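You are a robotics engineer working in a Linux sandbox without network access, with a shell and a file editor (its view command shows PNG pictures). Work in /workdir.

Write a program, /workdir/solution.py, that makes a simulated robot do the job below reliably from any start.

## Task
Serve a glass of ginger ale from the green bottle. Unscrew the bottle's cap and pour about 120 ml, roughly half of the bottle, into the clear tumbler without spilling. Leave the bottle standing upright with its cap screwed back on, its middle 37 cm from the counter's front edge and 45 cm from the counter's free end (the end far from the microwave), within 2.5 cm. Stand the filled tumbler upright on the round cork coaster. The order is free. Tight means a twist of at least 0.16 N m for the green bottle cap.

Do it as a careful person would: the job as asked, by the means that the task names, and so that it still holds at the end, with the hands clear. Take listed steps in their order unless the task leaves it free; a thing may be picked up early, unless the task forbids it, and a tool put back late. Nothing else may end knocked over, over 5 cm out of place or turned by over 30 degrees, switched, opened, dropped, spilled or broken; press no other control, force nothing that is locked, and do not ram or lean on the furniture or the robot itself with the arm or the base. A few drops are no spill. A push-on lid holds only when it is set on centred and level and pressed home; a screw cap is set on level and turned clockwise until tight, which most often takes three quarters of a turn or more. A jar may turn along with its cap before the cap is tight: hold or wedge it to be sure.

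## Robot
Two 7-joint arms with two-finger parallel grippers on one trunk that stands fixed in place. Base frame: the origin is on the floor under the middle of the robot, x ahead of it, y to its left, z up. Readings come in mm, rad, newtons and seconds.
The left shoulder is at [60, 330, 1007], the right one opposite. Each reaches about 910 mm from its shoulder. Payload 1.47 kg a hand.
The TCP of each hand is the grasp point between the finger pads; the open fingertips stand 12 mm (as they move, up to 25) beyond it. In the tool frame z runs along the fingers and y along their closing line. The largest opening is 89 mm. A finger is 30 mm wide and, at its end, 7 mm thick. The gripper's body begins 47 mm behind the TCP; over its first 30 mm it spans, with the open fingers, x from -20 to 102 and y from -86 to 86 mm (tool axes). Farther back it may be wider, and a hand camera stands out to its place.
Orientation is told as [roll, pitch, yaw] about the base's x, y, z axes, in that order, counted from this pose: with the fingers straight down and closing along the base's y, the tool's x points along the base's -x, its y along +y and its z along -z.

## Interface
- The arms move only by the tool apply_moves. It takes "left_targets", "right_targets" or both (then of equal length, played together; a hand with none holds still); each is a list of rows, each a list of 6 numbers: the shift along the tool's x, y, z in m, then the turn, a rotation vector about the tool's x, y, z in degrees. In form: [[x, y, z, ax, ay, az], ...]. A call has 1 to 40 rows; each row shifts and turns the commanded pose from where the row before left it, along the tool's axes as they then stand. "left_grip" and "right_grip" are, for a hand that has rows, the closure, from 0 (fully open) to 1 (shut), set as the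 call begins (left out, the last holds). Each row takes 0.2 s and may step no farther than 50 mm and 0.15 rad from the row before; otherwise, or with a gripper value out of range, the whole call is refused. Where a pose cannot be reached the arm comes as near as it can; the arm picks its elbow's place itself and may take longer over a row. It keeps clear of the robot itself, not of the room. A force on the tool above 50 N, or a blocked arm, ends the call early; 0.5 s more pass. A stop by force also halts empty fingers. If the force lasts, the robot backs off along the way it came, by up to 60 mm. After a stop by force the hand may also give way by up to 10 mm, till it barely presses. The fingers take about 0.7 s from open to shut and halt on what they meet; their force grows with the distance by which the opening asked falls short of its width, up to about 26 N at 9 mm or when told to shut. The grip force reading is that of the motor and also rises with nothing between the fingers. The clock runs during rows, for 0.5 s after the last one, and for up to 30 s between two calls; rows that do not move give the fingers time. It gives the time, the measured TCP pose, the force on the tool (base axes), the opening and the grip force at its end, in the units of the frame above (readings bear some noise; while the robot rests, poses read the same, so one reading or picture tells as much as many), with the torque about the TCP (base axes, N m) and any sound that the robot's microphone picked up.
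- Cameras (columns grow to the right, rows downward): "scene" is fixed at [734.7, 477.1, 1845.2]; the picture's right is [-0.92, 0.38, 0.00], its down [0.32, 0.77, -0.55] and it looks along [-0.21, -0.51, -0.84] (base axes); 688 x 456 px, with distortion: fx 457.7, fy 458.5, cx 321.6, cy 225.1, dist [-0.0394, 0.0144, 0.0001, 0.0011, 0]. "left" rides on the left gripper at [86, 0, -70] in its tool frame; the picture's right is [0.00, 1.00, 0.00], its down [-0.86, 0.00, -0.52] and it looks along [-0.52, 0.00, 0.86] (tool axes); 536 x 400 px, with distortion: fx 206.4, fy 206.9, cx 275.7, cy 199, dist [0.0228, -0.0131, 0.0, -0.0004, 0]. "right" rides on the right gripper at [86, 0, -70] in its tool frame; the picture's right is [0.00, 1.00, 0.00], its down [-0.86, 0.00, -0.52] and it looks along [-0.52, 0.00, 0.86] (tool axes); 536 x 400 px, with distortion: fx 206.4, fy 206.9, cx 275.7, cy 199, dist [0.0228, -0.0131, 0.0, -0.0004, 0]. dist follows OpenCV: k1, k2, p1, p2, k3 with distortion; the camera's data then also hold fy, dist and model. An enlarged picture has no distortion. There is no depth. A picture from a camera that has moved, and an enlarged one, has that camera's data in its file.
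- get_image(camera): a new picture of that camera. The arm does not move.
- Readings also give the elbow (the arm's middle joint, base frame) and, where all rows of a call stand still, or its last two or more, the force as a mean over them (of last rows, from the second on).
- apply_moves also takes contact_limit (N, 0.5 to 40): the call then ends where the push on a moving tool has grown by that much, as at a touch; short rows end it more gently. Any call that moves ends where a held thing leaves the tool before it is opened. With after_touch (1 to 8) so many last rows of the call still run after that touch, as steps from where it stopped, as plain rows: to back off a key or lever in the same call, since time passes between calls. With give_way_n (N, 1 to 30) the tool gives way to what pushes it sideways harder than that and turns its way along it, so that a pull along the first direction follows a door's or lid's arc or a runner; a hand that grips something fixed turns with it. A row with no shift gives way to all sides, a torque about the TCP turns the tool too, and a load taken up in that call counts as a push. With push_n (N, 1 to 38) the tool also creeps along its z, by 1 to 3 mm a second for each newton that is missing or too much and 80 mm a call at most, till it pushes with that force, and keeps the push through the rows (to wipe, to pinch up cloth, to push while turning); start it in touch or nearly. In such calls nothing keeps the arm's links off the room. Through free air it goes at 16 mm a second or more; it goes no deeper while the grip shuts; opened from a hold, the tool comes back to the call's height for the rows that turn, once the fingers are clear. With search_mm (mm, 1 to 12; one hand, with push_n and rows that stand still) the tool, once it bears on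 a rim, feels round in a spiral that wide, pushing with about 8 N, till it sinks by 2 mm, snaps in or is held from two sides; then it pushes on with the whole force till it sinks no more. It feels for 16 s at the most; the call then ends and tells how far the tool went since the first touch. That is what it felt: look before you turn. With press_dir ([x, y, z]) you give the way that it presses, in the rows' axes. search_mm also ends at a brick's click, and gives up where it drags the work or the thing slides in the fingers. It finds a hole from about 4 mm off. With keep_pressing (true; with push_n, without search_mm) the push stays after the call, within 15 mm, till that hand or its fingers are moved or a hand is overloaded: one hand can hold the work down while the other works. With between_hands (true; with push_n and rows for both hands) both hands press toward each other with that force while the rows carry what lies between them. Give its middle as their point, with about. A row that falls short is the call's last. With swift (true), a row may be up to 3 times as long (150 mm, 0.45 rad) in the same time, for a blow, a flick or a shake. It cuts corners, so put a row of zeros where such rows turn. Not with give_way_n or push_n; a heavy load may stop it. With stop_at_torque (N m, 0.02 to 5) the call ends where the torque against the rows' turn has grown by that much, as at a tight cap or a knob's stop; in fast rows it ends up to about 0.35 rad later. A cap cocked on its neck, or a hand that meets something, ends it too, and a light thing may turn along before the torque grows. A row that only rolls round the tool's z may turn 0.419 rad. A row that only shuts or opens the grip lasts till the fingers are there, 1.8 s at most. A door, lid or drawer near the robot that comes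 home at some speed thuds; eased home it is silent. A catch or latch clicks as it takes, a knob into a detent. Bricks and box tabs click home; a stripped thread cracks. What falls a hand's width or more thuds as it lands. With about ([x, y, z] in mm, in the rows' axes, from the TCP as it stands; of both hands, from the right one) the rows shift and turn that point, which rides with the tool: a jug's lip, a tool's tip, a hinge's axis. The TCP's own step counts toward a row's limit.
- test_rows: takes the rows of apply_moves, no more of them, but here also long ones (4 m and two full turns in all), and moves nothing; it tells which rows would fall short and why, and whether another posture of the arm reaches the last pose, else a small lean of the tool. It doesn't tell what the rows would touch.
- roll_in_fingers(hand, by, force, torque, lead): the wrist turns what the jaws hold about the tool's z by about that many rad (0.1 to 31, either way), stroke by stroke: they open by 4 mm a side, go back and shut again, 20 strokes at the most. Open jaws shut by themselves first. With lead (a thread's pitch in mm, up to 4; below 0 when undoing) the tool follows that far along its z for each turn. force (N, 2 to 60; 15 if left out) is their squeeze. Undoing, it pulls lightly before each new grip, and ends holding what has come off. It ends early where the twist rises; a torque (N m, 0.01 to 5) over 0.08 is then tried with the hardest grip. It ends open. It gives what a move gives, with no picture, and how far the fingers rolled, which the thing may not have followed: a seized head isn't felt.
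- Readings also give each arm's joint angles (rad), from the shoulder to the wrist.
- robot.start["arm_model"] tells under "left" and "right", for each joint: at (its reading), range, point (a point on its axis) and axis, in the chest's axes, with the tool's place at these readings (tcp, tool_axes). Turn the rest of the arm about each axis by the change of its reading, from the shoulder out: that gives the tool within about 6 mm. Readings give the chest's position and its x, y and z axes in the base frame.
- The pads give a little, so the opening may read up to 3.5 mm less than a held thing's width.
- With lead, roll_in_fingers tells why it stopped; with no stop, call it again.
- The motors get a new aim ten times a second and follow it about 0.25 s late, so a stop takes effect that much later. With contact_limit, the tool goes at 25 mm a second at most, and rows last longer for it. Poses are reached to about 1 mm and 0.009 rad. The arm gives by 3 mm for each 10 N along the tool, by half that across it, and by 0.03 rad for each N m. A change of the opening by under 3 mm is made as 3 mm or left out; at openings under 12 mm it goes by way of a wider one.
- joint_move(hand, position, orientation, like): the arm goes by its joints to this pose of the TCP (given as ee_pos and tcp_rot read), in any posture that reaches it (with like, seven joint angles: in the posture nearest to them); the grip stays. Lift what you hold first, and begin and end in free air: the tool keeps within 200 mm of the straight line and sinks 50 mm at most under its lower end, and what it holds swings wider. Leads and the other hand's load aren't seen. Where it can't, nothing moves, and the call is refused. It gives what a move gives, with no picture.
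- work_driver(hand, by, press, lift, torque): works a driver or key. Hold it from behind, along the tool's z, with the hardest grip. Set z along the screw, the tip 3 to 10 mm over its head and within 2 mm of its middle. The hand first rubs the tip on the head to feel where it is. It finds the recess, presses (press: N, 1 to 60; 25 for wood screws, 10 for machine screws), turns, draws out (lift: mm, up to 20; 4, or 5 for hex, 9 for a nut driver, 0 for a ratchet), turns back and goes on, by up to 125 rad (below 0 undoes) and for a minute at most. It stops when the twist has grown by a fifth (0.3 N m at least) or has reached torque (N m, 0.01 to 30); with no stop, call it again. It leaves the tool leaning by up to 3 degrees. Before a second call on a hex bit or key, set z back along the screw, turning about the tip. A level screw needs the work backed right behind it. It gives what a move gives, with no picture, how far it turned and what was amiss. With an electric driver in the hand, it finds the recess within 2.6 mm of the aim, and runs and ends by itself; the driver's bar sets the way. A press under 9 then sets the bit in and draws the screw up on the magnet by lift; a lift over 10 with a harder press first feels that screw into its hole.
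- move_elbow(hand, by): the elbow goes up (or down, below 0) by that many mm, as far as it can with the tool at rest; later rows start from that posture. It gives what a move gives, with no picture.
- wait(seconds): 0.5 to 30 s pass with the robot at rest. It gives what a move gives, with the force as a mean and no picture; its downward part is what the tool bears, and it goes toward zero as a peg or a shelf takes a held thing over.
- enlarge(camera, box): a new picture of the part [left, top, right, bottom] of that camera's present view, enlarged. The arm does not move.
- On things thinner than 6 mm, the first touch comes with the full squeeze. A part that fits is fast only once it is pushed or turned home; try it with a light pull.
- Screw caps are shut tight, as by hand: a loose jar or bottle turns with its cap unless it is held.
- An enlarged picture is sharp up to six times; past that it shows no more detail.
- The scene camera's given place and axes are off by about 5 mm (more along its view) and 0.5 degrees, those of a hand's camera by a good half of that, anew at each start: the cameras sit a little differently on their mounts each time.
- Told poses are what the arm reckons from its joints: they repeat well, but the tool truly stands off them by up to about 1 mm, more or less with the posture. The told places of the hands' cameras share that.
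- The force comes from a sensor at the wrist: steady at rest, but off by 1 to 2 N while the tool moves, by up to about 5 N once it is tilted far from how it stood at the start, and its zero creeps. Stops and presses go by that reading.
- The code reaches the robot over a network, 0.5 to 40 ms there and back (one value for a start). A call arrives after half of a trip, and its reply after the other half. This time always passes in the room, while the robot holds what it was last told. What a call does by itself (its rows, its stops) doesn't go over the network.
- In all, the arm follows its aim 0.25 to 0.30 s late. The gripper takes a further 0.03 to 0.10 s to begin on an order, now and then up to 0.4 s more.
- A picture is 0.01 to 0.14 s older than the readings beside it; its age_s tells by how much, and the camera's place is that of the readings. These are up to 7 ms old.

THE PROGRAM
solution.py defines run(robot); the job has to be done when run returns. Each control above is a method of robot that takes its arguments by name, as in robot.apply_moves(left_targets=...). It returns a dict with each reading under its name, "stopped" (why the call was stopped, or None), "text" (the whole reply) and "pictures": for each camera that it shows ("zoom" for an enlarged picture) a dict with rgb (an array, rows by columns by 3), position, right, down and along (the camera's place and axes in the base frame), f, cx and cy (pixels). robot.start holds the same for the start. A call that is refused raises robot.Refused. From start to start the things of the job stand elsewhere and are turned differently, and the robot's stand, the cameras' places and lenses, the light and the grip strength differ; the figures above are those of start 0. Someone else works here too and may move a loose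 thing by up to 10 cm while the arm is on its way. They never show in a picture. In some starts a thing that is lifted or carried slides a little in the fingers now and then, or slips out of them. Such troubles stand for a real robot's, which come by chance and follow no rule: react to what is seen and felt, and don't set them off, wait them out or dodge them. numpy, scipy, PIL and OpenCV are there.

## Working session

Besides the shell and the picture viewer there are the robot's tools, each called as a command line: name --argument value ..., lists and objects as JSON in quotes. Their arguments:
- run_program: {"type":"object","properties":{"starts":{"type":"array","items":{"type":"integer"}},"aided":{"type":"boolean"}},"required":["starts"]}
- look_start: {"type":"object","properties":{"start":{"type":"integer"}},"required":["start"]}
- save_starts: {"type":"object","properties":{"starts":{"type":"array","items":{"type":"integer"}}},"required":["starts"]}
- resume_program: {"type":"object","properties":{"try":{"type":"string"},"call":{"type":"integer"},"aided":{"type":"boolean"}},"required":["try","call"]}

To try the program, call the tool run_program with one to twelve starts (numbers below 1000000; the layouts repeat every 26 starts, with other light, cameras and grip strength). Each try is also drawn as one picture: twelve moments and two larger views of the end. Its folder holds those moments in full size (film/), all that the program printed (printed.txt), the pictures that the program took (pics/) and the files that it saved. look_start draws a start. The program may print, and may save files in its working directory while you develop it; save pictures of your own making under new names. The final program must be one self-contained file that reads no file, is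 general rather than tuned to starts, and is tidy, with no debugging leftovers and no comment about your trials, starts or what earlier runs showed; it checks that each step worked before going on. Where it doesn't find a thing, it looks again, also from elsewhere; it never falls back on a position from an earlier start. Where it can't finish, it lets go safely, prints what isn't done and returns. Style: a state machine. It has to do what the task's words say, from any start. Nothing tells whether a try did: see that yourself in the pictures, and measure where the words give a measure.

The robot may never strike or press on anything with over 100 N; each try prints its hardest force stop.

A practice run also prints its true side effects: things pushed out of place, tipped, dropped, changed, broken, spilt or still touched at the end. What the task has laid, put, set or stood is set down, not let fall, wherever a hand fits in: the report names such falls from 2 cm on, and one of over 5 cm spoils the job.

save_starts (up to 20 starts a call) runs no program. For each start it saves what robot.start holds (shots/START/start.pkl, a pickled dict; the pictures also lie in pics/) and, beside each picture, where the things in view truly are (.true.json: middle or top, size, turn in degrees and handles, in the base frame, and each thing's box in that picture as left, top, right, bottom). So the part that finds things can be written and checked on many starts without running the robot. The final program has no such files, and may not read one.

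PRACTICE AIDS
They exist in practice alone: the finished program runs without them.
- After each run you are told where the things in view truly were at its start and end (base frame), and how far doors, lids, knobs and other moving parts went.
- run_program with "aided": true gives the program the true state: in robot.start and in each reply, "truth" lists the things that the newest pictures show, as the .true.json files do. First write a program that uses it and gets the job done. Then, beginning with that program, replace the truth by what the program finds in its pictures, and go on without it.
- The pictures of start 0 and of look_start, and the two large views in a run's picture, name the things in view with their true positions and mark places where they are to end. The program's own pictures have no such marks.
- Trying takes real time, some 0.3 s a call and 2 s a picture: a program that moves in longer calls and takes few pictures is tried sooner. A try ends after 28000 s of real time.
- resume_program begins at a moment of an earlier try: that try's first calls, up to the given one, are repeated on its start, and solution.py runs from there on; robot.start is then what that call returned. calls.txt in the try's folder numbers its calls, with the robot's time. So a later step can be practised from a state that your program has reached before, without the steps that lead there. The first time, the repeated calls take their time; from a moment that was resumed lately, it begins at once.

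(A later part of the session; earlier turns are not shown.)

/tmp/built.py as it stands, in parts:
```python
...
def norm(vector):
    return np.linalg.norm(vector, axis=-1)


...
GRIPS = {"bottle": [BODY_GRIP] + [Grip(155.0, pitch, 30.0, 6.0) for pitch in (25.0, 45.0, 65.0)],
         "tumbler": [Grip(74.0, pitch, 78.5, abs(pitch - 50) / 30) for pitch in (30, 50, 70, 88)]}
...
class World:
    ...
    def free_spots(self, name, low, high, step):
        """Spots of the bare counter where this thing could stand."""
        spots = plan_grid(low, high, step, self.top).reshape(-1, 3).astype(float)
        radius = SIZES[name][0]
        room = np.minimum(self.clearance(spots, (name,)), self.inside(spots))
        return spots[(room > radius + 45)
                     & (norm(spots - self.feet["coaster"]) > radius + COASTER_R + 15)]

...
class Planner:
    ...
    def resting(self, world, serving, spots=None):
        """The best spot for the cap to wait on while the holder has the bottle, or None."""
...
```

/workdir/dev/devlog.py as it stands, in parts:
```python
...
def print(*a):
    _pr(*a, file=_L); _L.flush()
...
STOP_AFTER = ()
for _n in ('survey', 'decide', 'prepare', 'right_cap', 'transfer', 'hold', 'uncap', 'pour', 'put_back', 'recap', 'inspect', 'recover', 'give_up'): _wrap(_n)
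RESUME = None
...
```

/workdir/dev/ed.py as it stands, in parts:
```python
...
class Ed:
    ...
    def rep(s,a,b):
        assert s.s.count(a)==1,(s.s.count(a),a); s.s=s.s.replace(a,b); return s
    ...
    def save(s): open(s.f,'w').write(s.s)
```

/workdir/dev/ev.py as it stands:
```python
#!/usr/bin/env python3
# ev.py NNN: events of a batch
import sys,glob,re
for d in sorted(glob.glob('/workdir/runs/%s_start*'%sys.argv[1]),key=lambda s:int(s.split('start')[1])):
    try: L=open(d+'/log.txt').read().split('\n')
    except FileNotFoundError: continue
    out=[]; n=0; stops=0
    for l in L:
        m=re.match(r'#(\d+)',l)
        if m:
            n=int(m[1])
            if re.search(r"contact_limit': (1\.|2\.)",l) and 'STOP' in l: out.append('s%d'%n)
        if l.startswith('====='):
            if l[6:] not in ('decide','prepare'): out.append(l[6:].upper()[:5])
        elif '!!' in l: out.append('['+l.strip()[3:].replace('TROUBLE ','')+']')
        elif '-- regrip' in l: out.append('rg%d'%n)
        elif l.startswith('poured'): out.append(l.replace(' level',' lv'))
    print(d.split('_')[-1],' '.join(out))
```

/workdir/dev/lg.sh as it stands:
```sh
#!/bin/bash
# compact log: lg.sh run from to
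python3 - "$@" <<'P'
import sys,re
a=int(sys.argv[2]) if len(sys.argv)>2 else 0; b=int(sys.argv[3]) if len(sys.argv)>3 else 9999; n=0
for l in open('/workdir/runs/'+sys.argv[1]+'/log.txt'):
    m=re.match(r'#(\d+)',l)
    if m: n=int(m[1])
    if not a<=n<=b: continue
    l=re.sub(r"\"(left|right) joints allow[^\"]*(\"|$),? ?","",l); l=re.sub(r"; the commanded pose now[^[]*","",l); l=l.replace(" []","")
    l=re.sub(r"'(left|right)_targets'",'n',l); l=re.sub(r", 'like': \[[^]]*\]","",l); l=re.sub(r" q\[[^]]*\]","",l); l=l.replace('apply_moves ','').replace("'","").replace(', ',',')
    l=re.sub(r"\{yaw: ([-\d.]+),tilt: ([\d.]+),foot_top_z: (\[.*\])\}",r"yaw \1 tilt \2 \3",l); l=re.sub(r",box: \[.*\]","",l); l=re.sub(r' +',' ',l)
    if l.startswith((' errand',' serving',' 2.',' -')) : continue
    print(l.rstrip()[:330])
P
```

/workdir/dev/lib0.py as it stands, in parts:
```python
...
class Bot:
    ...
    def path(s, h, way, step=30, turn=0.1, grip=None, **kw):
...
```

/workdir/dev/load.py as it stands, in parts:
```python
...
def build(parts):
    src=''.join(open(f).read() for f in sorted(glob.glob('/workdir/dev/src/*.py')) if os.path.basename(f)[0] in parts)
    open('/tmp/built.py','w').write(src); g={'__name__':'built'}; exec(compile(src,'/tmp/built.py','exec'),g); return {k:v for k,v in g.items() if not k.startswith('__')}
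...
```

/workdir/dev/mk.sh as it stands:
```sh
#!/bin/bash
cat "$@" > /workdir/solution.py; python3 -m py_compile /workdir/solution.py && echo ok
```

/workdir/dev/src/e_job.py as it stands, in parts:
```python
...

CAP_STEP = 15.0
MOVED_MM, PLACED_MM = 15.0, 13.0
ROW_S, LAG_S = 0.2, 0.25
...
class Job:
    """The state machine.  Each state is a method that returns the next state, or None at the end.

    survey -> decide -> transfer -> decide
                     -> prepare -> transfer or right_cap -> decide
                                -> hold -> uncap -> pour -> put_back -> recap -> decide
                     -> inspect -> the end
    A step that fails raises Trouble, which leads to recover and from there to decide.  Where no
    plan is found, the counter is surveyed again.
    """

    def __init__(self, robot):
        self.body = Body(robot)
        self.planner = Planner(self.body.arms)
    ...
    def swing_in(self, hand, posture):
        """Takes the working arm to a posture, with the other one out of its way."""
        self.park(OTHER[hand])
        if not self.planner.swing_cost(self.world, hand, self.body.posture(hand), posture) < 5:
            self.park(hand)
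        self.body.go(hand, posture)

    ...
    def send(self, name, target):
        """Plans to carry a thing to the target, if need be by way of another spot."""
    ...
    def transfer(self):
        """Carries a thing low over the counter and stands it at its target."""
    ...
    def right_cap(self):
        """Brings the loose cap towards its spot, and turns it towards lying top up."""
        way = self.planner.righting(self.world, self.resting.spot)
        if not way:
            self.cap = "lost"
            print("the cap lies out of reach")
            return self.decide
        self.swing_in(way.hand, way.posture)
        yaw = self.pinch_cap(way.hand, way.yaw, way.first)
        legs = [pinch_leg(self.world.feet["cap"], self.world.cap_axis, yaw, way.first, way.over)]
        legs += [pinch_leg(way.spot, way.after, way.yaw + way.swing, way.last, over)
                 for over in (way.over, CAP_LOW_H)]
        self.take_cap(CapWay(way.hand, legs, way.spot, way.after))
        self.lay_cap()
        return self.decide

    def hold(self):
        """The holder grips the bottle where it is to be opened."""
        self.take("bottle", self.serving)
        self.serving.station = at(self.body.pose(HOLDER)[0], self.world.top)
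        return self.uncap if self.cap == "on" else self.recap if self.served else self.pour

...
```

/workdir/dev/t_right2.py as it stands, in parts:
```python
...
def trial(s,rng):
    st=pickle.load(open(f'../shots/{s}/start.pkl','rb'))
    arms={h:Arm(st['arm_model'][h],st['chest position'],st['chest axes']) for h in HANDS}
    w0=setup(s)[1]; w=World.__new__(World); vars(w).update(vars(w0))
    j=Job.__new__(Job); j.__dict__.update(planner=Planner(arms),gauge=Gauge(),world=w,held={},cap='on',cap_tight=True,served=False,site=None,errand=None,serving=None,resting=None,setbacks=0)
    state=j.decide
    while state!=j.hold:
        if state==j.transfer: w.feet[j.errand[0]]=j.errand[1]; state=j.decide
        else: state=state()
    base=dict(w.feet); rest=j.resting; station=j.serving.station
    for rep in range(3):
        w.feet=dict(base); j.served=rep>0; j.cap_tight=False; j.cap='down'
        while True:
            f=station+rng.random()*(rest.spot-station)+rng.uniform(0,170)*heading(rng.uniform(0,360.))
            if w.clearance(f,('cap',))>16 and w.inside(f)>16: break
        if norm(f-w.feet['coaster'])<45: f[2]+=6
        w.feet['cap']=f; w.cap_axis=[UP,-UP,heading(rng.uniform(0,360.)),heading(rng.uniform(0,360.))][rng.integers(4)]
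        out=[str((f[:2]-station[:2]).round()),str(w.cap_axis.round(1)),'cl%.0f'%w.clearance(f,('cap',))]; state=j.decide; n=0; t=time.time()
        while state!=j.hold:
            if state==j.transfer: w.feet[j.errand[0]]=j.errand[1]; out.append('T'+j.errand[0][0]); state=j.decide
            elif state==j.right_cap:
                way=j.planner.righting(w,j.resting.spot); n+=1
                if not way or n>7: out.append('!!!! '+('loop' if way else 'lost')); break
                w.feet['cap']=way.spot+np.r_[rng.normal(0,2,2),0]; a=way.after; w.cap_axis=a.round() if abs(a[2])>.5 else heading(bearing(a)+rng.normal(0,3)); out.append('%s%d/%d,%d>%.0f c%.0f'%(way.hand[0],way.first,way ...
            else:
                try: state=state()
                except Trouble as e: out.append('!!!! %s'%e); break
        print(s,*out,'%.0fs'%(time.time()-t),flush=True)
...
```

```bash
cd /workdir/dev; cat > /tmp/p3.py <<'EOF'
import sys; sys.path.insert(0,'/workdir/dev')
from ed import Ed
e=Ed('src/e_job.py')
e.rep('''        if not way:
            self.cap = "lost"
            print("the cap lies out of reach")
            return self.decide
        self.swing_in(way.hand, way.posture)
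''','''        if not way:
            return self.make_room
        self.swing_in(way.hand, way.posture)
''')
e.rep('''    def hold(self):
''','''    def make_room(self):
        """Carries off the bottle or the tumbler, where it may bar the way to the loose cap."""
        feet = self.world.feet
        for gap, name in sorted((norm(feet[name] - feet["cap"]), name) for name in GRIPS):
            spots = self.world.free_spots(name, (480, -260), (760, 340), 50)
            spots = spots[(norm(spots - feet["cap"]) > CAP_ROOM + 20)
                          & (norm(spots - self.resting.spot) > CAP_ROOM / 2)]
            nearest = spots[np.argsort(norm(spots - feet[name]))[:4]]
            if gap < CAP_ROOM and any(self.send(name, spot) for spot in nearest):
                self.transfer()
                return self.right_cap
        print("the cap lies out of reach")
        self.cap = "lost"
        return self.decide

    def hold(self):
''')
e.rep('''CAP_STEP = 15.0
''','''CAP_STEP, CAP_ROOM = 15.0, 200.0
''')
e.rep('''                     -> prepare -> transfer or right_cap -> decide
''','''                     -> prepare -> transfer -> decide
                                -> right_cap (after make_room, if need be) -> decide
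''')
e.save()
EOF
python3 /tmp/p3.py; sed -i "s/'right_cap', 'transfer', 'hold'/'right_cap', 'make_room', 'transfer', 'hold'/" devlog.py
python3 - <<'EOF'
s=open('/workdir/dev/t_right2.py').read()
s=s.replace('''                if not way or n>7: out.append('!!!! '+('loop' if way else 'lost')); break
''','''                if n>9: out.append('!!!! loop'); break
                if not way:
                    def tr():
                        w.feet[j.errand[0]]=j.errand[1]; out.append('M'+j.errand[0][0])
                    j.transfer=tr; state=j.make_room(); del j.transfer
                    if j.cap=='lost': out.append('!!!! lost'); break
                    continue
''')
open('/workdir/dev/t_right2.py','w').write(s)
EOF
(python3 t_right2.py 2 > /tmp/r2.txt 2>&1 &); (python3 t_right2.py 3 > /tmp/r3.txt 2>&1 &); sleep 570; cat /tmp/r2.txt /tmp/r3.txt
```

```text
0 [ 47. -19.] [-0.8 -0.6  0. ] cl24 Mb l120/30,45>1 c1 Tb 28s
0 [-74. -14.] [0.6 0.8 0. ] cl49 l30/30,45>0 c39 l30/120,0>1 c1 24s
0 [23. 67.] [ 0.8 -0.6  0. ] cl44 l120/30,-45>-1 c75 l30/120,-45>-0 c30 l120/30,-135>1 c5 28s
2 [81. 52.] [-0.8  0.6  0. ] cl33 Mt Mb l30/120,-45>1 c2 Tb 35s
2 [71. 96.] [-0. -0. -1.] cl63 l30/120,45>-0 c25 l120/30,-135>1 c7 18s
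2 [25. 61.] [-0. -0. -1.] cl38 l30/120,90>-0 c30 l90/90,0>-0 c23 l30/120,45>1 c4 31s
4 [126.  51.] [-0.9 -0.5  0. ] cl95 Mt Mb l120/30,135>1 c2 39s
4 [-93.  -9.] [1.  0.3 0. ] cl67 l90/90,135>-0 c35 l30/120,135>1 c2 24s
4 [ 80. 118.] [-0. -0. -1.] cl116 l30/120,45>-0 c28 l120/30,135>1 c5 20s
6 [-31.  37.] [-0. -0. -1.] cl22 l30/120,45>-0 c34 l120/30,-135>1 c10 28s
6 [129. 144.] [0. 0. 1.] cl45 l30/30,0>1 c2 11s
6 [ 21. 130.] [-0.8 -0.7  0. ] cl81 l90/90,-45>0 c29 l30/120,90>1 c5 22s
8 [86. 22.] [-0. -0. -1.] cl62 l30/120,90>-0 c33 l90/90,0>0 c22 l30/120,90>1 c3 42s
8 [ 49. 125.] [-1.   0.2  0. ] cl107 l30/120,135>1 c3 11s
8 [44. 95.] [-0.6  0.8  0. ] cl78 l120/30,-135>1 c3 12s
10 [-24.  64.] [0. 0. 1.] cl41 l30/30,0>1 c5 13s
10 [-17. 235.] [-0.3  1.   0. ] cl153 l30/120,135>1 c3 12s
1 [ 29. 120.] [-1.   0.1  0. ] cl69 l30/120,90>1 c3 20s
1 [-24.  63.] [-0.1 -1.   0. ] cl40 l30/30,-45>-0 c45 l120/30,0>-1 c68 l30/120,0>-0 c27 l120/30,45>1 c2 46s
1 [164. 117.] [-0. -0. -1.] cl32 Mt l30/120,45>-0 c28 l120/30,-135>1 c5 24s
3 [ 80. 221.] [0. 0. 1.] cl207 5s
3 [-74. 153.] [-0. -0. -1.] cl143 l30/120,-45>-0 c27 l120/30,90>1 c2 21s
3 [ -2. 186.] [0. 0. 1.] cl159 1s
5 [-13. 168.] [-0. -0. -1.] cl53 l30/120,90>-0 c27 l120/30,90>1 c9 37s
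5 [ 91. 222.] [-0.7  0.7  0. ] cl68 l30/120,90>1 c4 13s
5 [-45. 214.] [-1.  0.  0.] cl106 l90/90,0>0 c24 l120/30,-135>1 c15 20s
7 [39. 58.] [-0.5 -0.9  0. ] cl43 Mb l120/30,45>1 c8 Tb l30/30,0>1 c2 39s
7 [-63.  -2.] [ 0.2 -1.   0. ] cl36 Mb r120/30,135>1 c6 Tb Mb l90/90,0>1 c3 Tb 30s
7 [-70. 148.] [0. 0. 1.] cl23 r30/120,-135>0 c40 r30/120,-135>1 c9 r30/30,0>1 c1 26s
9 [11. 73.] [ 0.4 -0.9  0. ] cl24 Mt l30/30,-90>0 c31 Tt l120/30,45>1 c3 49s
9 [-43. 137.] [-0. -0. -1.] cl68 l30/120,0>-0 c26 l120/30,45>1 c3 26s
9 [16. 61.] [0. 0. 1.] cl29 Mb l30/30,-45>1 c17 Tb 14s
11 [104. 202.] [-0. -0. -1.] cl125 l30/120,0>-0 c25 l120/30,135>1 c3 32s
```

```bash
cd /workdir/dev; ./mk.sh src/*.py devlog.py; rm -rf src_026; cp -r src src_026
```

```text
ok
```

run_program --starts '[74,75,76,77,78,79,80,81,82,83,84,85]' --aided true

```text
start 74: the program ran to its end; ended at 495 s after 221 calls; force stops 0; side effects: none; picture: runs/026_start74/film.png
truly, at the start (base frame, mm): green bottle middle [555.0, -312.0, 999.0], turned 29.0 degrees; tumbler middle [505.0, -199.0, 971.0], turned -82.0 degrees; counter top top [685.0, 120.0, 925.0], turned 0.0 degrees; coaster middle [436.0, 189.0, 928.0], turned -1.0 degrees; green bottle cap middle [555.0, -312.0, 1070.0], turned 29.0 degrees; pill bottle cap middle [810.0, 200.0, 1044.0], turned 0.0 degrees
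truly, at the end (base frame, mm): green bottle middle [708.0, -102.0, 999.0], turned 98.0 degrees; tumbler middle [437.0, 189.0, 977.0], turned -82.0 degrees; counter top top [685.0, 120.0, 925.0], turned 0.0 degrees; coaster middle [436.0, 189.0, 928.0], turned -1.0 degrees; soup can lid middle [500.0, 854.0, 1027.0], turned -10.0 degrees; soup can middle [500.0, 854.0, 976.0], turned -10.0 degrees
truly, parts that move: top counter drawer slides from 0 (shut) to 400 (open) mm: 0 at the start, 0 to 0 on the way, 0 at the end; second counter drawer slides from 0 (shut) to 400 (open) mm: 0 at the start, 0 to 0 on the way, 0 at the end
poured 121.0 level 105.25 V0 225.1
end t=494 real=1950 calls=221 setbacks=0 []

start 75: the program ran to its end; ended at 512 s after 227 calls; force stops 0; side effects: none; picture: runs/026_start75/film.png
truly, at the start (base frame, mm): green bottle middle [746.0, -278.0, 999.0], turned -125.0 degrees; tumbler middle [494.0, -226.0, 971.0], turned 28.0 degrees; counter top top [685.0, -30.0, 925.0], turned 0.0 degrees; coaster middle [382.0, 223.0, 928.0], turned 70.0 degrees; green bottle cap middle [746.0, -278.0, 1070.0], turned -125.0 degrees
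truly, at the end (base frame, mm): green bottle middle [703.0, -252.0, 999.0], turned -122.0 degrees; tumbler middle [383.0, 220.0, 977.0], turned 30.0 degrees; counter top top [685.0, -30.0, 925.0], turned 0.0 degrees; coaster middle [382.0, 223.0, 928.0], turned 70.0 degrees; soup can ring pull middle [499.0, 696.0, 1029.0], turned to -0.0 degrees (shut 0.0, open 90.0); soup can lid middle [500.0, 704.0, 1027.0], turned -10.0 degrees; soup can middle [500.0, 704.0, 976.0], turned -10.0 degrees; sugar jar middle [526.0, 831.0, 981.0], turned 8.0 degrees
truly, parts that move: soup can ring pull turns from 0 (shut) to 90 (open) degrees: -0 at the start, -0 to -0 on the way, -0 at the end
poured 120.6 level 105.25 V0 223.7
end t=511 real=1985 calls=227 setbacks=0 []

start 76: the program ran to its end; ended at 628 s after 279 calls; force stops 0; side effects: none; picture: runs/026_start76/film.png
truly, at the start (base frame, mm): green bottle middle [683.0, -244.0, 999.0], turned -22.0 degrees; tumbler middle [729.0, -44.0, 971.0], turned -26.0 degrees; counter top top [685.0, -30.0, 925.0], turned 0.0 degrees; coaster middle [395.0, 112.0, 928.0], turned 144.0 degrees; green bottle cap middle [683.0, -244.0, 1070.0], turned -22.0 degrees
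truly, at the end (base frame, mm): green bottle middle [703.0, -255.0, 999.0], turned -70.0 degrees; tumbler middle [399.0, 113.0, 977.0], turned -29.0 degrees; counter top top [685.0, -30.0, 925.0], turned 0.0 degrees; coaster middle [395.0, 112.0, 928.0], turned 144.0 degrees; soup can ring pull middle [499.0, 696.0, 1029.0], turned to -0.0 degrees (shut 0.0, open 90.0); soup can lid middle [500.0, 704.0, 1027.0], turned -10.0 degrees; soup can middle [500.0, 704.0, 976.0], turned -10.0 degrees; sugar jar middle [526.0, 831.0, 981.0], turned 8.0 degrees
truly, parts that move: soup can ring pull turns from 0 (shut) to 90 (open) degrees: -0 at the start, -0 to -0 on the way, -0 at the end
poured 121.3 level 105.25 V0 224.0
end t=627 real=2272 calls=279 setbacks=2 []

start 77: the program ran to its end; ended at 484 s after 204 calls; force stops 0; side effects: none; picture: runs/026_start77/film.png
truly, at the start (base frame, mm): green bottle middle [785.0, -201.0, 999.0], turned -130.0 degrees; tumbler middle [479.0, -198.0, 971.0], turned 158.0 degrees; counter top top [685.0, 70.0, 925.0], turned 0.0 degrees; coaster middle [523.0, 283.0, 928.0], turned -87.0 degrees
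truly, at the end (base frame, mm): green bottle middle [703.0, -149.0, 999.0], turned -110.0 degrees; tumbler middle [524.0, 281.0, 977.0], turned 174.0 degrees; counter top top [685.0, 70.0, 925.0], turned 0.0 degrees; coaster middle [523.0, 283.0, 928.0], turned -87.0 degrees; soup can middle [500.0, 804.0, 976.0], turned -10.0 degrees
poured 121.3 level 105.25 V0 223.4
end t=483 real=1712 calls=204 setbacks=0 []

start 78: the program ran to its end; ended at 497 s after 200 calls; force stops 0; side effects: none; picture: runs/026_start78/film.png
truly, at the start (base frame, mm): green bottle middle [699.0, -309.0, 999.0], turned -24.0 degrees; tumbler middle [545.0, -47.0, 971.0], turned 110.0 degrees; counter top top [685.0, -30.0, 925.0], turned 0.0 degrees; coaster middle [438.0, 301.0, 928.0], turned -22.0 degrees
truly, at the end (base frame, mm): green bottle middle [703.0, -250.0, 999.0], turned -18.0 degrees; tumbler middle [438.0, 299.0, 977.0], turned 143.0 degrees; counter top top [685.0, -30.0, 925.0], turned 0.0 degrees; coaster middle [438.0, 301.0, 928.0], turned -22.0 degrees; soup can ring pull middle [499.0, 696.0, 1029.0], turned to -0.0 degrees (shut 0.0, open 90.0); soup can lid middle [500.0, 704.0, 1027.0], turned -10.0 degrees; soup can middle [500.0, 704.0, 976.0], turned -10.0 degrees; sugar jar cap middle [526.0, 831.0, 1032.0], turned 8.0 degrees; sugar jar middle [526.0, 831.0, 981.0], turned 8.0 degrees
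truly, parts that move: second counter drawer slides from 0 (shut) to 400 (open) mm: 0 at the start, 0 to 0 on the way, 0 at the end; soup can ring pull turns from 0 (shut) to 90 (open) degrees: -0 at the start, -0 to -0 on the way, -0 at the end
poured 121.3 level 105.25 V0 224.0
end t=497 real=1768 calls=200 setbacks=0 []

start 79: the program ran to its end; ended at 635 s after 349 calls; force stops 0; side effects: none; picture: runs/026_start79/film.png
truly, at the start (base frame, mm): green bottle middle [748.0, -195.0, 999.0], turned -1.0 degrees; tumbler middle [544.0, -180.0, 971.0], turned -122.0 degrees; counter top top [735.0, 120.0, 925.0], turned 0.0 degrees; coaster middle [467.0, 244.0, 928.0], turned 164.0 degrees
truly, at the end (base frame, mm): green bottle middle [753.0, -97.0, 999.0], turned -15.0 degrees; tumbler middle [467.0, 244.0, 977.0], turned -123.0 degrees; counter top top [735.0, 120.0, 925.0], turned 0.0 degrees; coaster middle [467.0, 244.0, 928.0], turned 164.0 degrees; soup can lid middle [550.0, 854.0, 1027.0], turned -10.0 degrees
truly, parts that move: top counter drawer slides from 0 (shut) to 400 (open) mm: 0 at the start, 0 to 0 on the way, 0 at the end
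poured 120.4 level 105.25 V0 224.9
end t=634 real=2305 calls=349 setbacks=2 []

start 80: the program ran to its end; ended at 528 s after 229 calls; force stops 0; side effects: none; picture: runs/026_start80/film.png
truly, at the start (base frame, mm): green bottle middle [714.0, -432.0, 999.0], turned -120.0 degrees; tumbler middle [730.0, -322.0, 971.0], turned -102.0 degrees; counter top top [735.0, 120.0, 925.0], turned 0.0 degrees; coaster middle [498.0, 3.0, 928.0], turned -165.0 degrees
truly, at the end (base frame, mm): green bottle middle [754.0, -101.0, 999.0], turned -70.0 degrees; tumbler middle [498.0, 3.0, 977.0], turned -35.0 degrees; counter top top [735.0, 120.0, 925.0], turned 0.0 degrees; coaster middle [498.0, 3.0, 928.0], turned -165.0 degrees
truly, parts that move: top counter drawer slides from 0 (shut) to 400 (open) mm: 0 at the start, 0 to 0 on the way, 0 at the end
poured 121.6 level 105.25 V0 223.2
end t=527 real=1974 calls=229 setbacks=0 []

start 81: the program ran to its end; ended at 461 s after 201 calls; force stops 0; side effects: none; picture: runs/026_start81/film.png
truly, at the start (base frame, mm): green bottle middle [815.0, -49.0, 999.0], turned 84.0 degrees; tumbler middle [698.0, 22.0, 971.0], turned 124.0 degrees; counter top top [685.0, 370.0, 925.0], turned 0.0 degrees; coaster middle [413.0, 54.0, 928.0], turned 38.0 degrees
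truly, at the end (base frame, mm): green bottle middle [703.0, 148.0, 999.0], turned 123.0 degrees; tumbler middle [412.0, 56.0, 977.0], turned 173.0 degrees; counter top top [685.0, 370.0, 925.0], turned 0.0 degrees; coaster middle [413.0, 54.0, 928.0], turned 38.0 degrees
poured 121.1 level 105.0 V0 223.0
end t=461 real=1570 calls=201 setbacks=0 []

start 82: the program ran to its end; ended at 467 s after 200 calls; force stops 0; side effects: none; picture: runs/026_start82/film.png
truly, at the start (base frame, mm): green bottle middle [707.0, -15.0, 999.0], turned 28.0 degrees; tumbler middle [462.0, -91.0, 971.0], turned 77.0 degrees; counter top top [735.0, 70.0, 925.0], turned 0.0 degrees; coaster middle [758.0, 186.0, 928.0], turned 60.0 degrees; green bottle cap middle [707.0, -15.0, 1070.0], turned 28.0 degrees
truly, at the end (base frame, mm): green bottle middle [752.0, -153.0, 999.0], turned 11.0 degrees; tumbler middle [762.0, 182.0, 977.0], turned 87.0 degrees; counter top top [735.0, 70.0, 925.0], turned 0.0 degrees; coaster middle [758.0, 186.0, 928.0], turned 60.0 degrees; soup can ring pull middle [549.0, 796.0, 1029.0], turned to -0.0 degrees (shut 0.0, open 90.0); soup can lid middle [550.0, 804.0, 1027.0], turned -10.0 degrees; soup can middle [550.0, 804.0, 976.0], turned -10.0 degrees
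truly, parts that move: top counter drawer slides from 0 (shut) to 400 (open) mm: 0 at the start, 0 to 0 on the way, 0 at the end; second counter drawer slides from 0 (shut) to 400 (open) mm: 0 at the start, 0 to 0 on the way, 0 at the end; soup can ring pull turns from 0 (shut) to 90 (open) degrees: -0 at the start, -0 to -0 on the way, -0 at the end
poured 121.1 level 105.5 V0 222.9
end t=466 real=1682 calls=200 setbacks=0 []

start 83: the program ran to its end; ended at 493 s after 210 calls; force stops 0; side effects: none; picture: runs/026_start83/film.png
truly, at the start (base frame, mm): green bottle middle [903.0, -285.0, 999.0], turned 148.0 degrees; tumbler middle [601.0, -78.0, 971.0], turned 114.0 degrees; counter top top [685.0, -30.0, 925.0], turned 0.0 degrees; coaster middle [524.0, 177.0, 928.0], turned 1.0 degrees
truly, at the end (base frame, mm): green bottle middle [703.0, -256.0, 999.0], turned -163.0 degrees; tumbler middle [523.0, 177.0, 977.0], turned 102.0 degrees; counter top top [685.0, -30.0, 925.0], turned 0.0 degrees; coaster middle [524.0, 177.0, 928.0], turned 1.0 degrees; soup can ring pull middle [499.0, 696.0, 1029.0], turned to -0.0 degrees (shut 0.0, open 90.0); soup can lid middle [500.0, 704.0, 1027.0], turned -10.0 degrees; soup can middle [500.0, 704.0, 976.0], turned -10.0 degrees; sugar jar middle [526.0, 831.0, 981.0], turned 8.0 degrees
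truly, parts that move: second counter drawer slides from 0 (shut) to 400 (open) mm: 0 at the start, 0 to 0 on the way, 0 at the end; top counter drawer slides from 0 (shut) to 400 (open) mm: 0 at the start, 0 to 0 on the way, 0 at the end; soup can ring pull turns from 0 (shut) to 90 (open) degrees: -0 at the start, -0 to -0 on the way, -0 at the end
poured 121.4 level 104.25 V0 222.6
end t=492 real=1728 calls=210 setbacks=0 []

start 84: the program ran to its end; ended at 522 s after 237 calls; force stops 0; side effects: none; picture: runs/026_start84/film.png
truly, at the start (base frame, mm): green bottle middle [684.0, -417.0, 999.0], turned -129.0 degrees; tumbler middle [538.0, -206.0, 971.0], turned 46.0 degrees; counter top top [735.0, 120.0, 925.0], turned 0.0 degrees; coaster middle [440.0, -31.0, 928.0], turned -160.0 degrees
truly, at the end (base frame, mm): green bottle middle [754.0, -99.0, 999.0], turned -71.0 degrees; tumbler middle [441.0, -31.0, 977.0], turned 142.0 degrees; counter top top [735.0, 120.0, 925.0], turned 0.0 degrees; coaster middle [440.0, -31.0, 928.0], turned -160.0 degrees
truly, parts that move: top counter drawer slides from 0 (shut) to 400 (open) mm: 0 at the start, 0 to 0 on the way, 0 at the end
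poured 120.6 level 105.25 V0 223.3
end t=521 real=2078 calls=237 setbacks=0 []

start 85: the program ran to its end; ended at 657 s after 328 calls; force stops 0; side effects: none; picture: runs/026_start85/film.png
truly, at the start (base frame, mm): green bottle middle [671.0, -59.0, 999.0], turned 52.0 degrees; tumbler middle [441.0, -198.0, 971.0], turned -77.0 degrees; counter top top [685.0, 70.0, 925.0], turned 0.0 degrees; coaster middle [453.0, 173.0, 928.0], turned 143.0 degrees; green bottle cap middle [671.0, -59.0, 1070.0], turned 52.0 degrees
truly, at the end (base frame, mm): green bottle middle [703.0, -149.0, 999.0], turned 55.0 degrees; tumbler middle [453.0, 172.0, 977.0], turned -75.0 degrees; counter top top [685.0, 70.0, 925.0], turned 0.0 degrees; coaster middle [453.0, 173.0, 928.0], turned 143.0 degrees; soup can lid middle [500.0, 804.0, 1027.0], turned -10.0 degrees; soup can middle [500.0, 804.0, 976.0], turned -10.0 degrees
poured 120.7 level 105.25 V0 224.3
end t=656 real=2300 calls=328 setbacks=2 []
```

```bash
cd /workdir/dev; cat /tmp/r2.txt /tmp/r3.txt | grep -c . ; cat /tmp/r2.txt /tmp/r3.txt | grep '!!!'; ./ev.py 026; grep -H "TROUBLE\|out of reach" ../runs/026_start*/log.txt | cut -c1-200; grep -c "regrip" ../runs/026_start*/log.txt; python3 t_fill.py 026
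```

```text
78
start74 SURVE TRANS TRANS HOLD UNCAP s86 POUR poured 121.0 lv 105.25 V0 225.1 PUT_B rg126 RECAP TRANS TRANS INSPE
start75 SURVE TRANS TRANS HOLD UNCAP s87 POUR poured 120.6 lv 105.25 V0 223.7 PUT_B rg127 RECAP TRANS TRANS INSPE
start76 SURVE TRANS HOLD UNCAP [#60 uncap the left hand was stopped on its way] RECOV HOLD POUR poured 121.3 lv 105.25 V0 224.0 PUT_B rg116 RECAP [#131 recap the cap lies otherwise than was thought] RECOV RIGHT s153 RIGHT s169 HOLD RECAP TRANS TRANS INSPE
start77 SURVE TRANS TRANS HOLD UNCAP s97 POUR poured 121.3 lv 105.25 V0 223.4 PUT_B s136 rg139 RECAP TRANS s188 INSPE
start78 SURVE TRANS HOLD UNCAP s62 POUR poured 121.3 lv 105.25 V0 224.0 PUT_B rg102 RECAP TRANS TRANS INSPE
start79 SURVE TRANS s31 rg32 TRANS s67 rg68 HOLD UNCAP s108 POUR rg120 [#138 pour the bottle has shifted in the fingers] PUT_B rg144 RECOV HOLD POUR rg174 [#189 pour the bottle has shifted in the fingers] PUT_B rg194 RECOV HOLD POUR poured 120.4 lv 105.25 V0 224.9 PUT_B rg252 RECAP TRANS TRANS INSPE
start80 SURVE TRANS TRANS HOLD UNCAP s92 POUR poured 121.6 lv 105.25 V0 223.2 PUT_B rg131 RECAP TRANS TRANS INSPE
start81 SURVE TRANS HOLD UNCAP s61 POUR poured 121.1 lv 105.0 V0 223.0 PUT_B rg101 RECAP TRANS TRANS INSPE
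start82 SURVE TRANS TRANS HOLD UNCAP s97 POUR poured 121.1 lv 105.5 V0 222.9 PUT_B rg137 RECAP TRANS INSPE
start83 SURVE TRANS TRANS rg69 HOLD UNCAP s107 POUR poured 121.4 lv 104.25 V0 222.6 PUT_B rg147 RECAP TRANS INSPE
start84 SURVE TRANS TRANS s59 rg60 HOLD UNCAP s98 POUR poured 120.6 lv 105.25 V0 223.3 PUT_B rg137 RECAP TRANS TRANS INSPE
start85 SURVE TRANS TRANS HOLD UNCAP s98 POUR poured 120.7 lv 105.25 V0 224.3 PUT_B rg139 RECAP [#161 recap the left hand was stopped on its way] RECOV RIGHT [#179 right_cap the cap lies otherwise than was thought] RECOV RIGHT s224 RIGHT s240 RIGHT s256 HOLD RECAP TRANS INSPE
../runs/026_start76/log.txt:  !! #60 uncap TROUBLE the left hand was stopped on its way
../runs/026_start76/log.txt:  !! #131 recap TROUBLE the cap lies otherwise than was thought
../runs/026_start79/log.txt:  !! #138 pour TROUBLE the bottle has shifted in the fingers
../runs/026_start79/log.txt:  !! #189 pour TROUBLE the bottle has shifted in the fingers
../runs/026_start85/log.txt:  !! #161 recap TROUBLE the left hand was stopped on its way
../runs/026_start85/log.txt:  !! #179 right_cap TROUBLE the cap lies otherwise than was thought
../runs/026_start74/log.txt:1
../runs/026_start75/log.txt:1
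../runs/026_start76/log.txt:1
../runs/026_start77/log.txt:1
../runs/026_start78/log.txt:1
../runs/026_start79/log.txt:7
../runs/026_start80/log.txt:1
../runs/026_start81/log.txt:1
../runs/026_start82/log.txt:1
../runs/026_start83/log.txt:2
../runs/026_start84/log.txt:2
../runs/026_start85/log.txt:1
```

View /workdir/my/a.png

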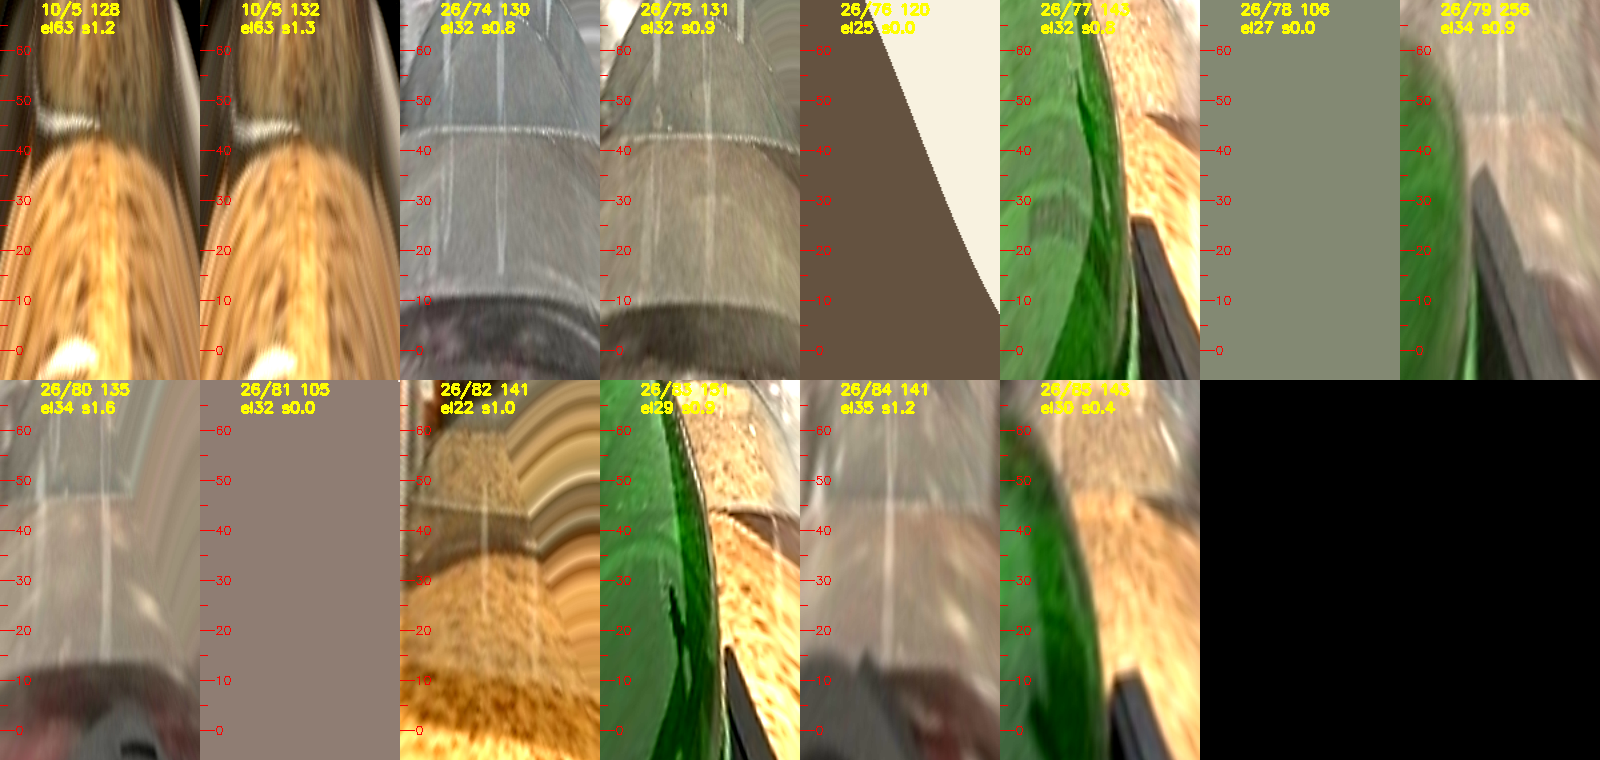

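```bash
cd /workdir/dev; ./lg.sh 026_start76 57 75 | cut -c1-200; echo ......; ./lg.sh 026_start85 160 164 | cut -c1-200; grep -n "attitude\|cap \[" ../runs/026_start85/log.txt | tail -32 | cut -c1-160
```

```text
#57 t=124.5 (3s) {n: 1,left_grip: 1.0} | l p[493.8,59.9,1086.8] w30.0 F[-0.66,-0.12,0.24] T[0.07,0.02,0.01]
#58 t=185.6 (128s) roll_in_fingers {hand: left,by: -24.0,force: 40.0,lead: -3.0} | l p[492.9,60.7,1098.7] w30.0 F[0.1,-0.1,-0.5] T[-0.01,0.01,-0.01] STOP it has come off its thread and is still held [
 truth green bottle cap [ 493. 59. 1082.] yaw 44.0 tilt 0 [1074.0,1089.0]
#59 t=187.0 (5s) {n: 4,contact_limit: 5.0} | l p[492.9,60.5,1112.5] w30.0 F[0.1,-0.3,-0.2] T[0.03,0.02,-0.01]
 truth green bottle cap [ 493. 59. 1096.] yaw 44.0 tilt 0 [1088.0,1103.0]
#60 t=195.5 (27s) {n: 40} | l p[567.3,197.5,1004.3] w0.0 F[0.0,-0.1,-0.3] T[-0.01,0.01,0.0] STOP stopped in row 40 (left hand): the held thing left the tool; the commanded pose is now the measured one
 truth green bottle cap [499. 241. 933.] yaw -132.0 tilt 180 [925.0,940.0]
 !! #60 uncap TROUBLE the left hand was stopped on its way
uncap: the left hand was stopped on its way
===== recover
#61 t=196.6 (4s) {n: 1,left_grip: 0.48} | l p[567.3,197.6,1004.6] w46.0 F[-0.01,-0.22,0.03] T[0.0,0.0,0.0]
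#62 t=198.0 (4s) {n: 4} | l p[566.7,197.7,1146.7] w46.0 F[0.2,-0.1,-0.6] T[0.0,0.02,0.0]
#63 t=199.2 (3s) {n: 1,left_grip: 0.0} | l p[566.8,197.5,1146.8] w88.8 F[0.07,-0.47,0.02] T[0.07,0.03,-0.01]
#64 t=200.2 (3s) {n: 3,contact_limit: 3.5} | r p[490.9,62.9,983.2] w52.8 F[1.5,-0.8,1.3] T[-0.16,0.07,0.22] STOP stopped in row 3 (right hand): the force on the tool changed by as much as was asked["s
#65 t=201.2 (2s) wait {seconds: 0.5} | l p[566.8,197.5,1146.8] w88.8 F[0.12,-0.5,0.04] T[0.06,0.03,-0.01] | r p[490.9,62.9,983.2] w52.8 F[1.5,-1.01,1.29] T[-0.12,0.08,0.21]
#66 t=202.4 (4s) {n: 1,right_grip: 0.0} | r p[490.9,62.9,983.2] w88.8 F[1.46,-1.05,1.11] T[-0.17,0.03,0.21]
 truth green bottle [492. 59. 999.] yaw -19.0 tilt 0 [925.0,1074.0]
#67 t=203.6 (3s) {n: 3} | r p[500.9,-16.0,990.0] w88.8 F[1.6,-1.0,1.0] T[-0.15,0.04,0.25]
#68 t=205.0 (4s) {n: 4} | r p[501.0,-16.4,1148.3] w88.8 F[1.4,-1.0,1.4] T[-0.19,0.03,0.2]
#69 t=205.0 (2s) enlarge {camera: right}
 find bottle 1 [([492.8,61.5,922.5],2.5),([492.8,61.3,922.5],2.43)]
#70 t=205.0 (2s) enlarge {camera: left}
 find coaster 1 [([390.1,111.0,922.5],1.38)]
#71 t=205.0 (2s) enlarge {camera: scene}
 find tumbler 1 [([729.5,-41.7,922.5],1.95),([729.5,-41.7,922.5],1.95),([746.8,-63.2,922.5],0.2),([718.3,-54.0,922.5],0.2)]
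#72 t=205.0 (2s) enlarge {camera: left}
 find cap 1 [([520.6,150.8,922.5],0.0),([520.6,152.8,922.5],0.0),([520.6,154.8,922.5],0.0)]
#73 t=205.0 (3s) enlarge {camera: right}
 find cap 1 [([570.6,150.8,922.5],0.0)]
#74 t=205.0 (3s) enlarge {camera: left}
 find cap 1 [([496.7,242.4,922.5],1.54),([643.6,89.8,922.5],0.0),([643.6,105.8,922.5],0.0)]
===== decide
 resting (array([566.85,196.41,922.47]),array([ 529.35, 128.91,1114.93]),np.float64(5.7943478030545235))
===== prepare
 resting (array([496.68,242.38,922.47]),array([ 494.71, 151.96,1115.17]),np.float64(6.231122559752734))
===== hold
#75 t=215.4 (19s) joint_move {hand: left} | l p[352.0,519.1,1214.9] w88.8 F[0.0,-0.3,-0.2] T[0.03,0.0,0.0]
......
#160 t=327.2 (3s) {n: 1,left_grip: 1.0} | l p[596.4,165.2,953.0] w30.4 F[0.26,0.6,0.11] T[-0.09,0.04,0.01]
#161 t=330.6 (10s) {n: 40} | l p[581.7,150.7,1116.9] w0.0 F[0.3,0.4,0.2] T[-0.06,0.04,0.01] STOP stopped in row 14 (left hand): the held thing left the tool; the commanded pose is now the measured one
 truth green bottle cap [631. 130. 932.] yaw 159.0 tilt 180 [925.0,940.0]
 !! #161 recap TROUBLE the left hand was stopped on its way
recap: the left hand was stopped on its way
===== recover
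#162 t=331.7 (3s) {n: 1,left_grip: 0.48} | l p[581.8,150.8,1117.0] w45.6 F[0.14,0.69,0.25] T[-0.13,0.04,0.01]
#163 t=332.6 (2s) {n: 1} | l p[581.6,151.1,1149.3] w45.6 F[0.2,0.5,0.5] T[-0.07,0.03,0.02]
#164 t=333.8 (2s) {n: 1,left_grip: 0.0} | l p[581.6,151.0,1149.2] w88.8 F[0.14,0.59,0.32] T[-0.07,0.02,0.01]
279:      truth green bottle cap [597. 165. 933.] {'yaw': -37.0, 'tilt': 0, 'foot_top_z': [925.0, 940.0]}
284:      truth green bottle cap [631. 130. 932.] {'yaw': 159.0, 'tilt': 180, 'foot_top_z': [925.0, 940.0]}
321:      attitude (array([629.16, 130.7 , 924.51]), array([-0., -0., -1.])) hollow 0.577
381:      attitude (array([629.13, 130.7 , 924.51]), array([-0., -0., -1.])) hollow 0.577
385:      truth green bottle cap [630. 130. 933.] {'yaw': 159.0, 'tilt': 179, 'foot_top_z': [925.0, 941.0]}
387:      truth green bottle cap [471. 360. 949.] {'yaw': -90.0, 'tilt': 94, 'foot_top_z': [931.0, 968.0]}
389:      truth green bottle cap [472. 360. 941.] {'yaw': -90.0, 'tilt': 94, 'foot_top_z': [922.0, 959.0]}
391:      truth green bottle cap [473. 356. 940.] {'yaw': -89.0, 'tilt': 90, 'foot_top_z': [924.0, 957.0]}
396:      attitude (array([470.17, 354.12, 924.  ]), array([-1., -0., -0.])) hollow 0.404
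414:      attitude (array([471.39, 354.62, 924.  ]), array([-1., -0., -0.])) hollow 0.368
418:      truth green bottle cap [473. 354. 941.] {'yaw': -89.0, 'tilt': 90, 'foot_top_z': [924.0, 957.0]}
420:      truth green bottle cap [542. 290. 953.] {'yaw': -89.0, 'tilt': 90, 'foot_top_z': [936.0, 969.0]}
422:      truth green bottle cap [542. 291. 940.] {'yaw': -89.0, 'tilt': 90, 'foot_top_z': [923.0, 957.0]}
428:      attitude (array([540.35, 289.  , 924.  ]), array([-1., -0., -0.])) hollow 0.298
446:      attitude (array([539.97, 288.68, 924.  ]), array([-1., -0., -0.])) hollow -0.007
450:      truth green bottle cap [541. 290. 941.] {'yaw': -90.0, 'tilt': 90, 'foot_top_z': [925.0, 957.0]}
452:      truth green bottle cap [610. 220. 945.] {'yaw': -4.0, 'tilt': 1, 'foot_top_z': [937.0, 952.0]}
454:      truth green bottle cap [610. 221. 938.] {'yaw': -4.0, 'tilt': 1, 'foot_top_z': [931.0, 946.0]}
456:      truth green bottle cap [610. 221. 932.] {'yaw': -4.0, 'tilt': 0, 'foot_top_z': [925.0, 940.0]}
461:      attitude (array([611.25, 219.45, 924.  ]), array([0., 0., 1.])) hollow -0.003
498:      attitude (array([609.58, 222.45, 924.  ]), array([0., 0., 1.])) hollow 0.011
505:      truth green bottle cap [610. 222. 933.] {'yaw': -5.0, 'tilt': 0, 'foot_top_z': [925.0, 940.0]}
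507:      truth green bottle cap [ 461.   32. 1098.] {'yaw': 70.0, 'tilt': 0, 'foot_top_z': [1091.0, 1106.0]}
510:      truth green bottle cap [ 462.   32. 1088.] {'yaw': 85.0, 'tilt': 0, 'foot_top_z': [1080.0, 1095.0]}
512:      truth green bottle cap [ 462.   32. 1076.] {'yaw': 84.0, 'tilt': 0, 'foot_top_z': [1068.0, 1084.0]}
515:      truth green bottle cap [ 461.   32. 1070.] {'yaw': 83.0, 'tilt': 0, 'foot_top_z': [1062.0, 1078.0]}
522:      truth green bottle cap [ 462.   33. 1070.] {'yaw': 83.0, 'tilt': 0, 'foot_top_z': [1062.0, 1077.0]}
551:      truth green bottle cap [ 462.   33. 1096.] {'yaw': 83.0, 'tilt': 0, 'foot_top_z': [1088.0, 1103.0]}
555:      truth green bottle cap [ 583.  -59. 1096.] {'yaw': 85.0, 'tilt': 0, 'foot_top_z': [1088.0, 1103.0]}
559:      truth green bottle cap [ 703. -150. 1096.] {'yaw': 87.0, 'tilt': 0, 'foot_top_z': [1088.0, 1103.0]}
563:      truth green bottle cap [ 702. -150. 1070.] {'yaw': 87.0, 'tilt': 0, 'foot_top_z': [1062.0, 1078.0]}
567:      truth green bottle cap [ 703. -149. 1070.] {'yaw': 87.0, 'tilt': 0, 'foot_top_z': [1062.0, 1077.0]}
```

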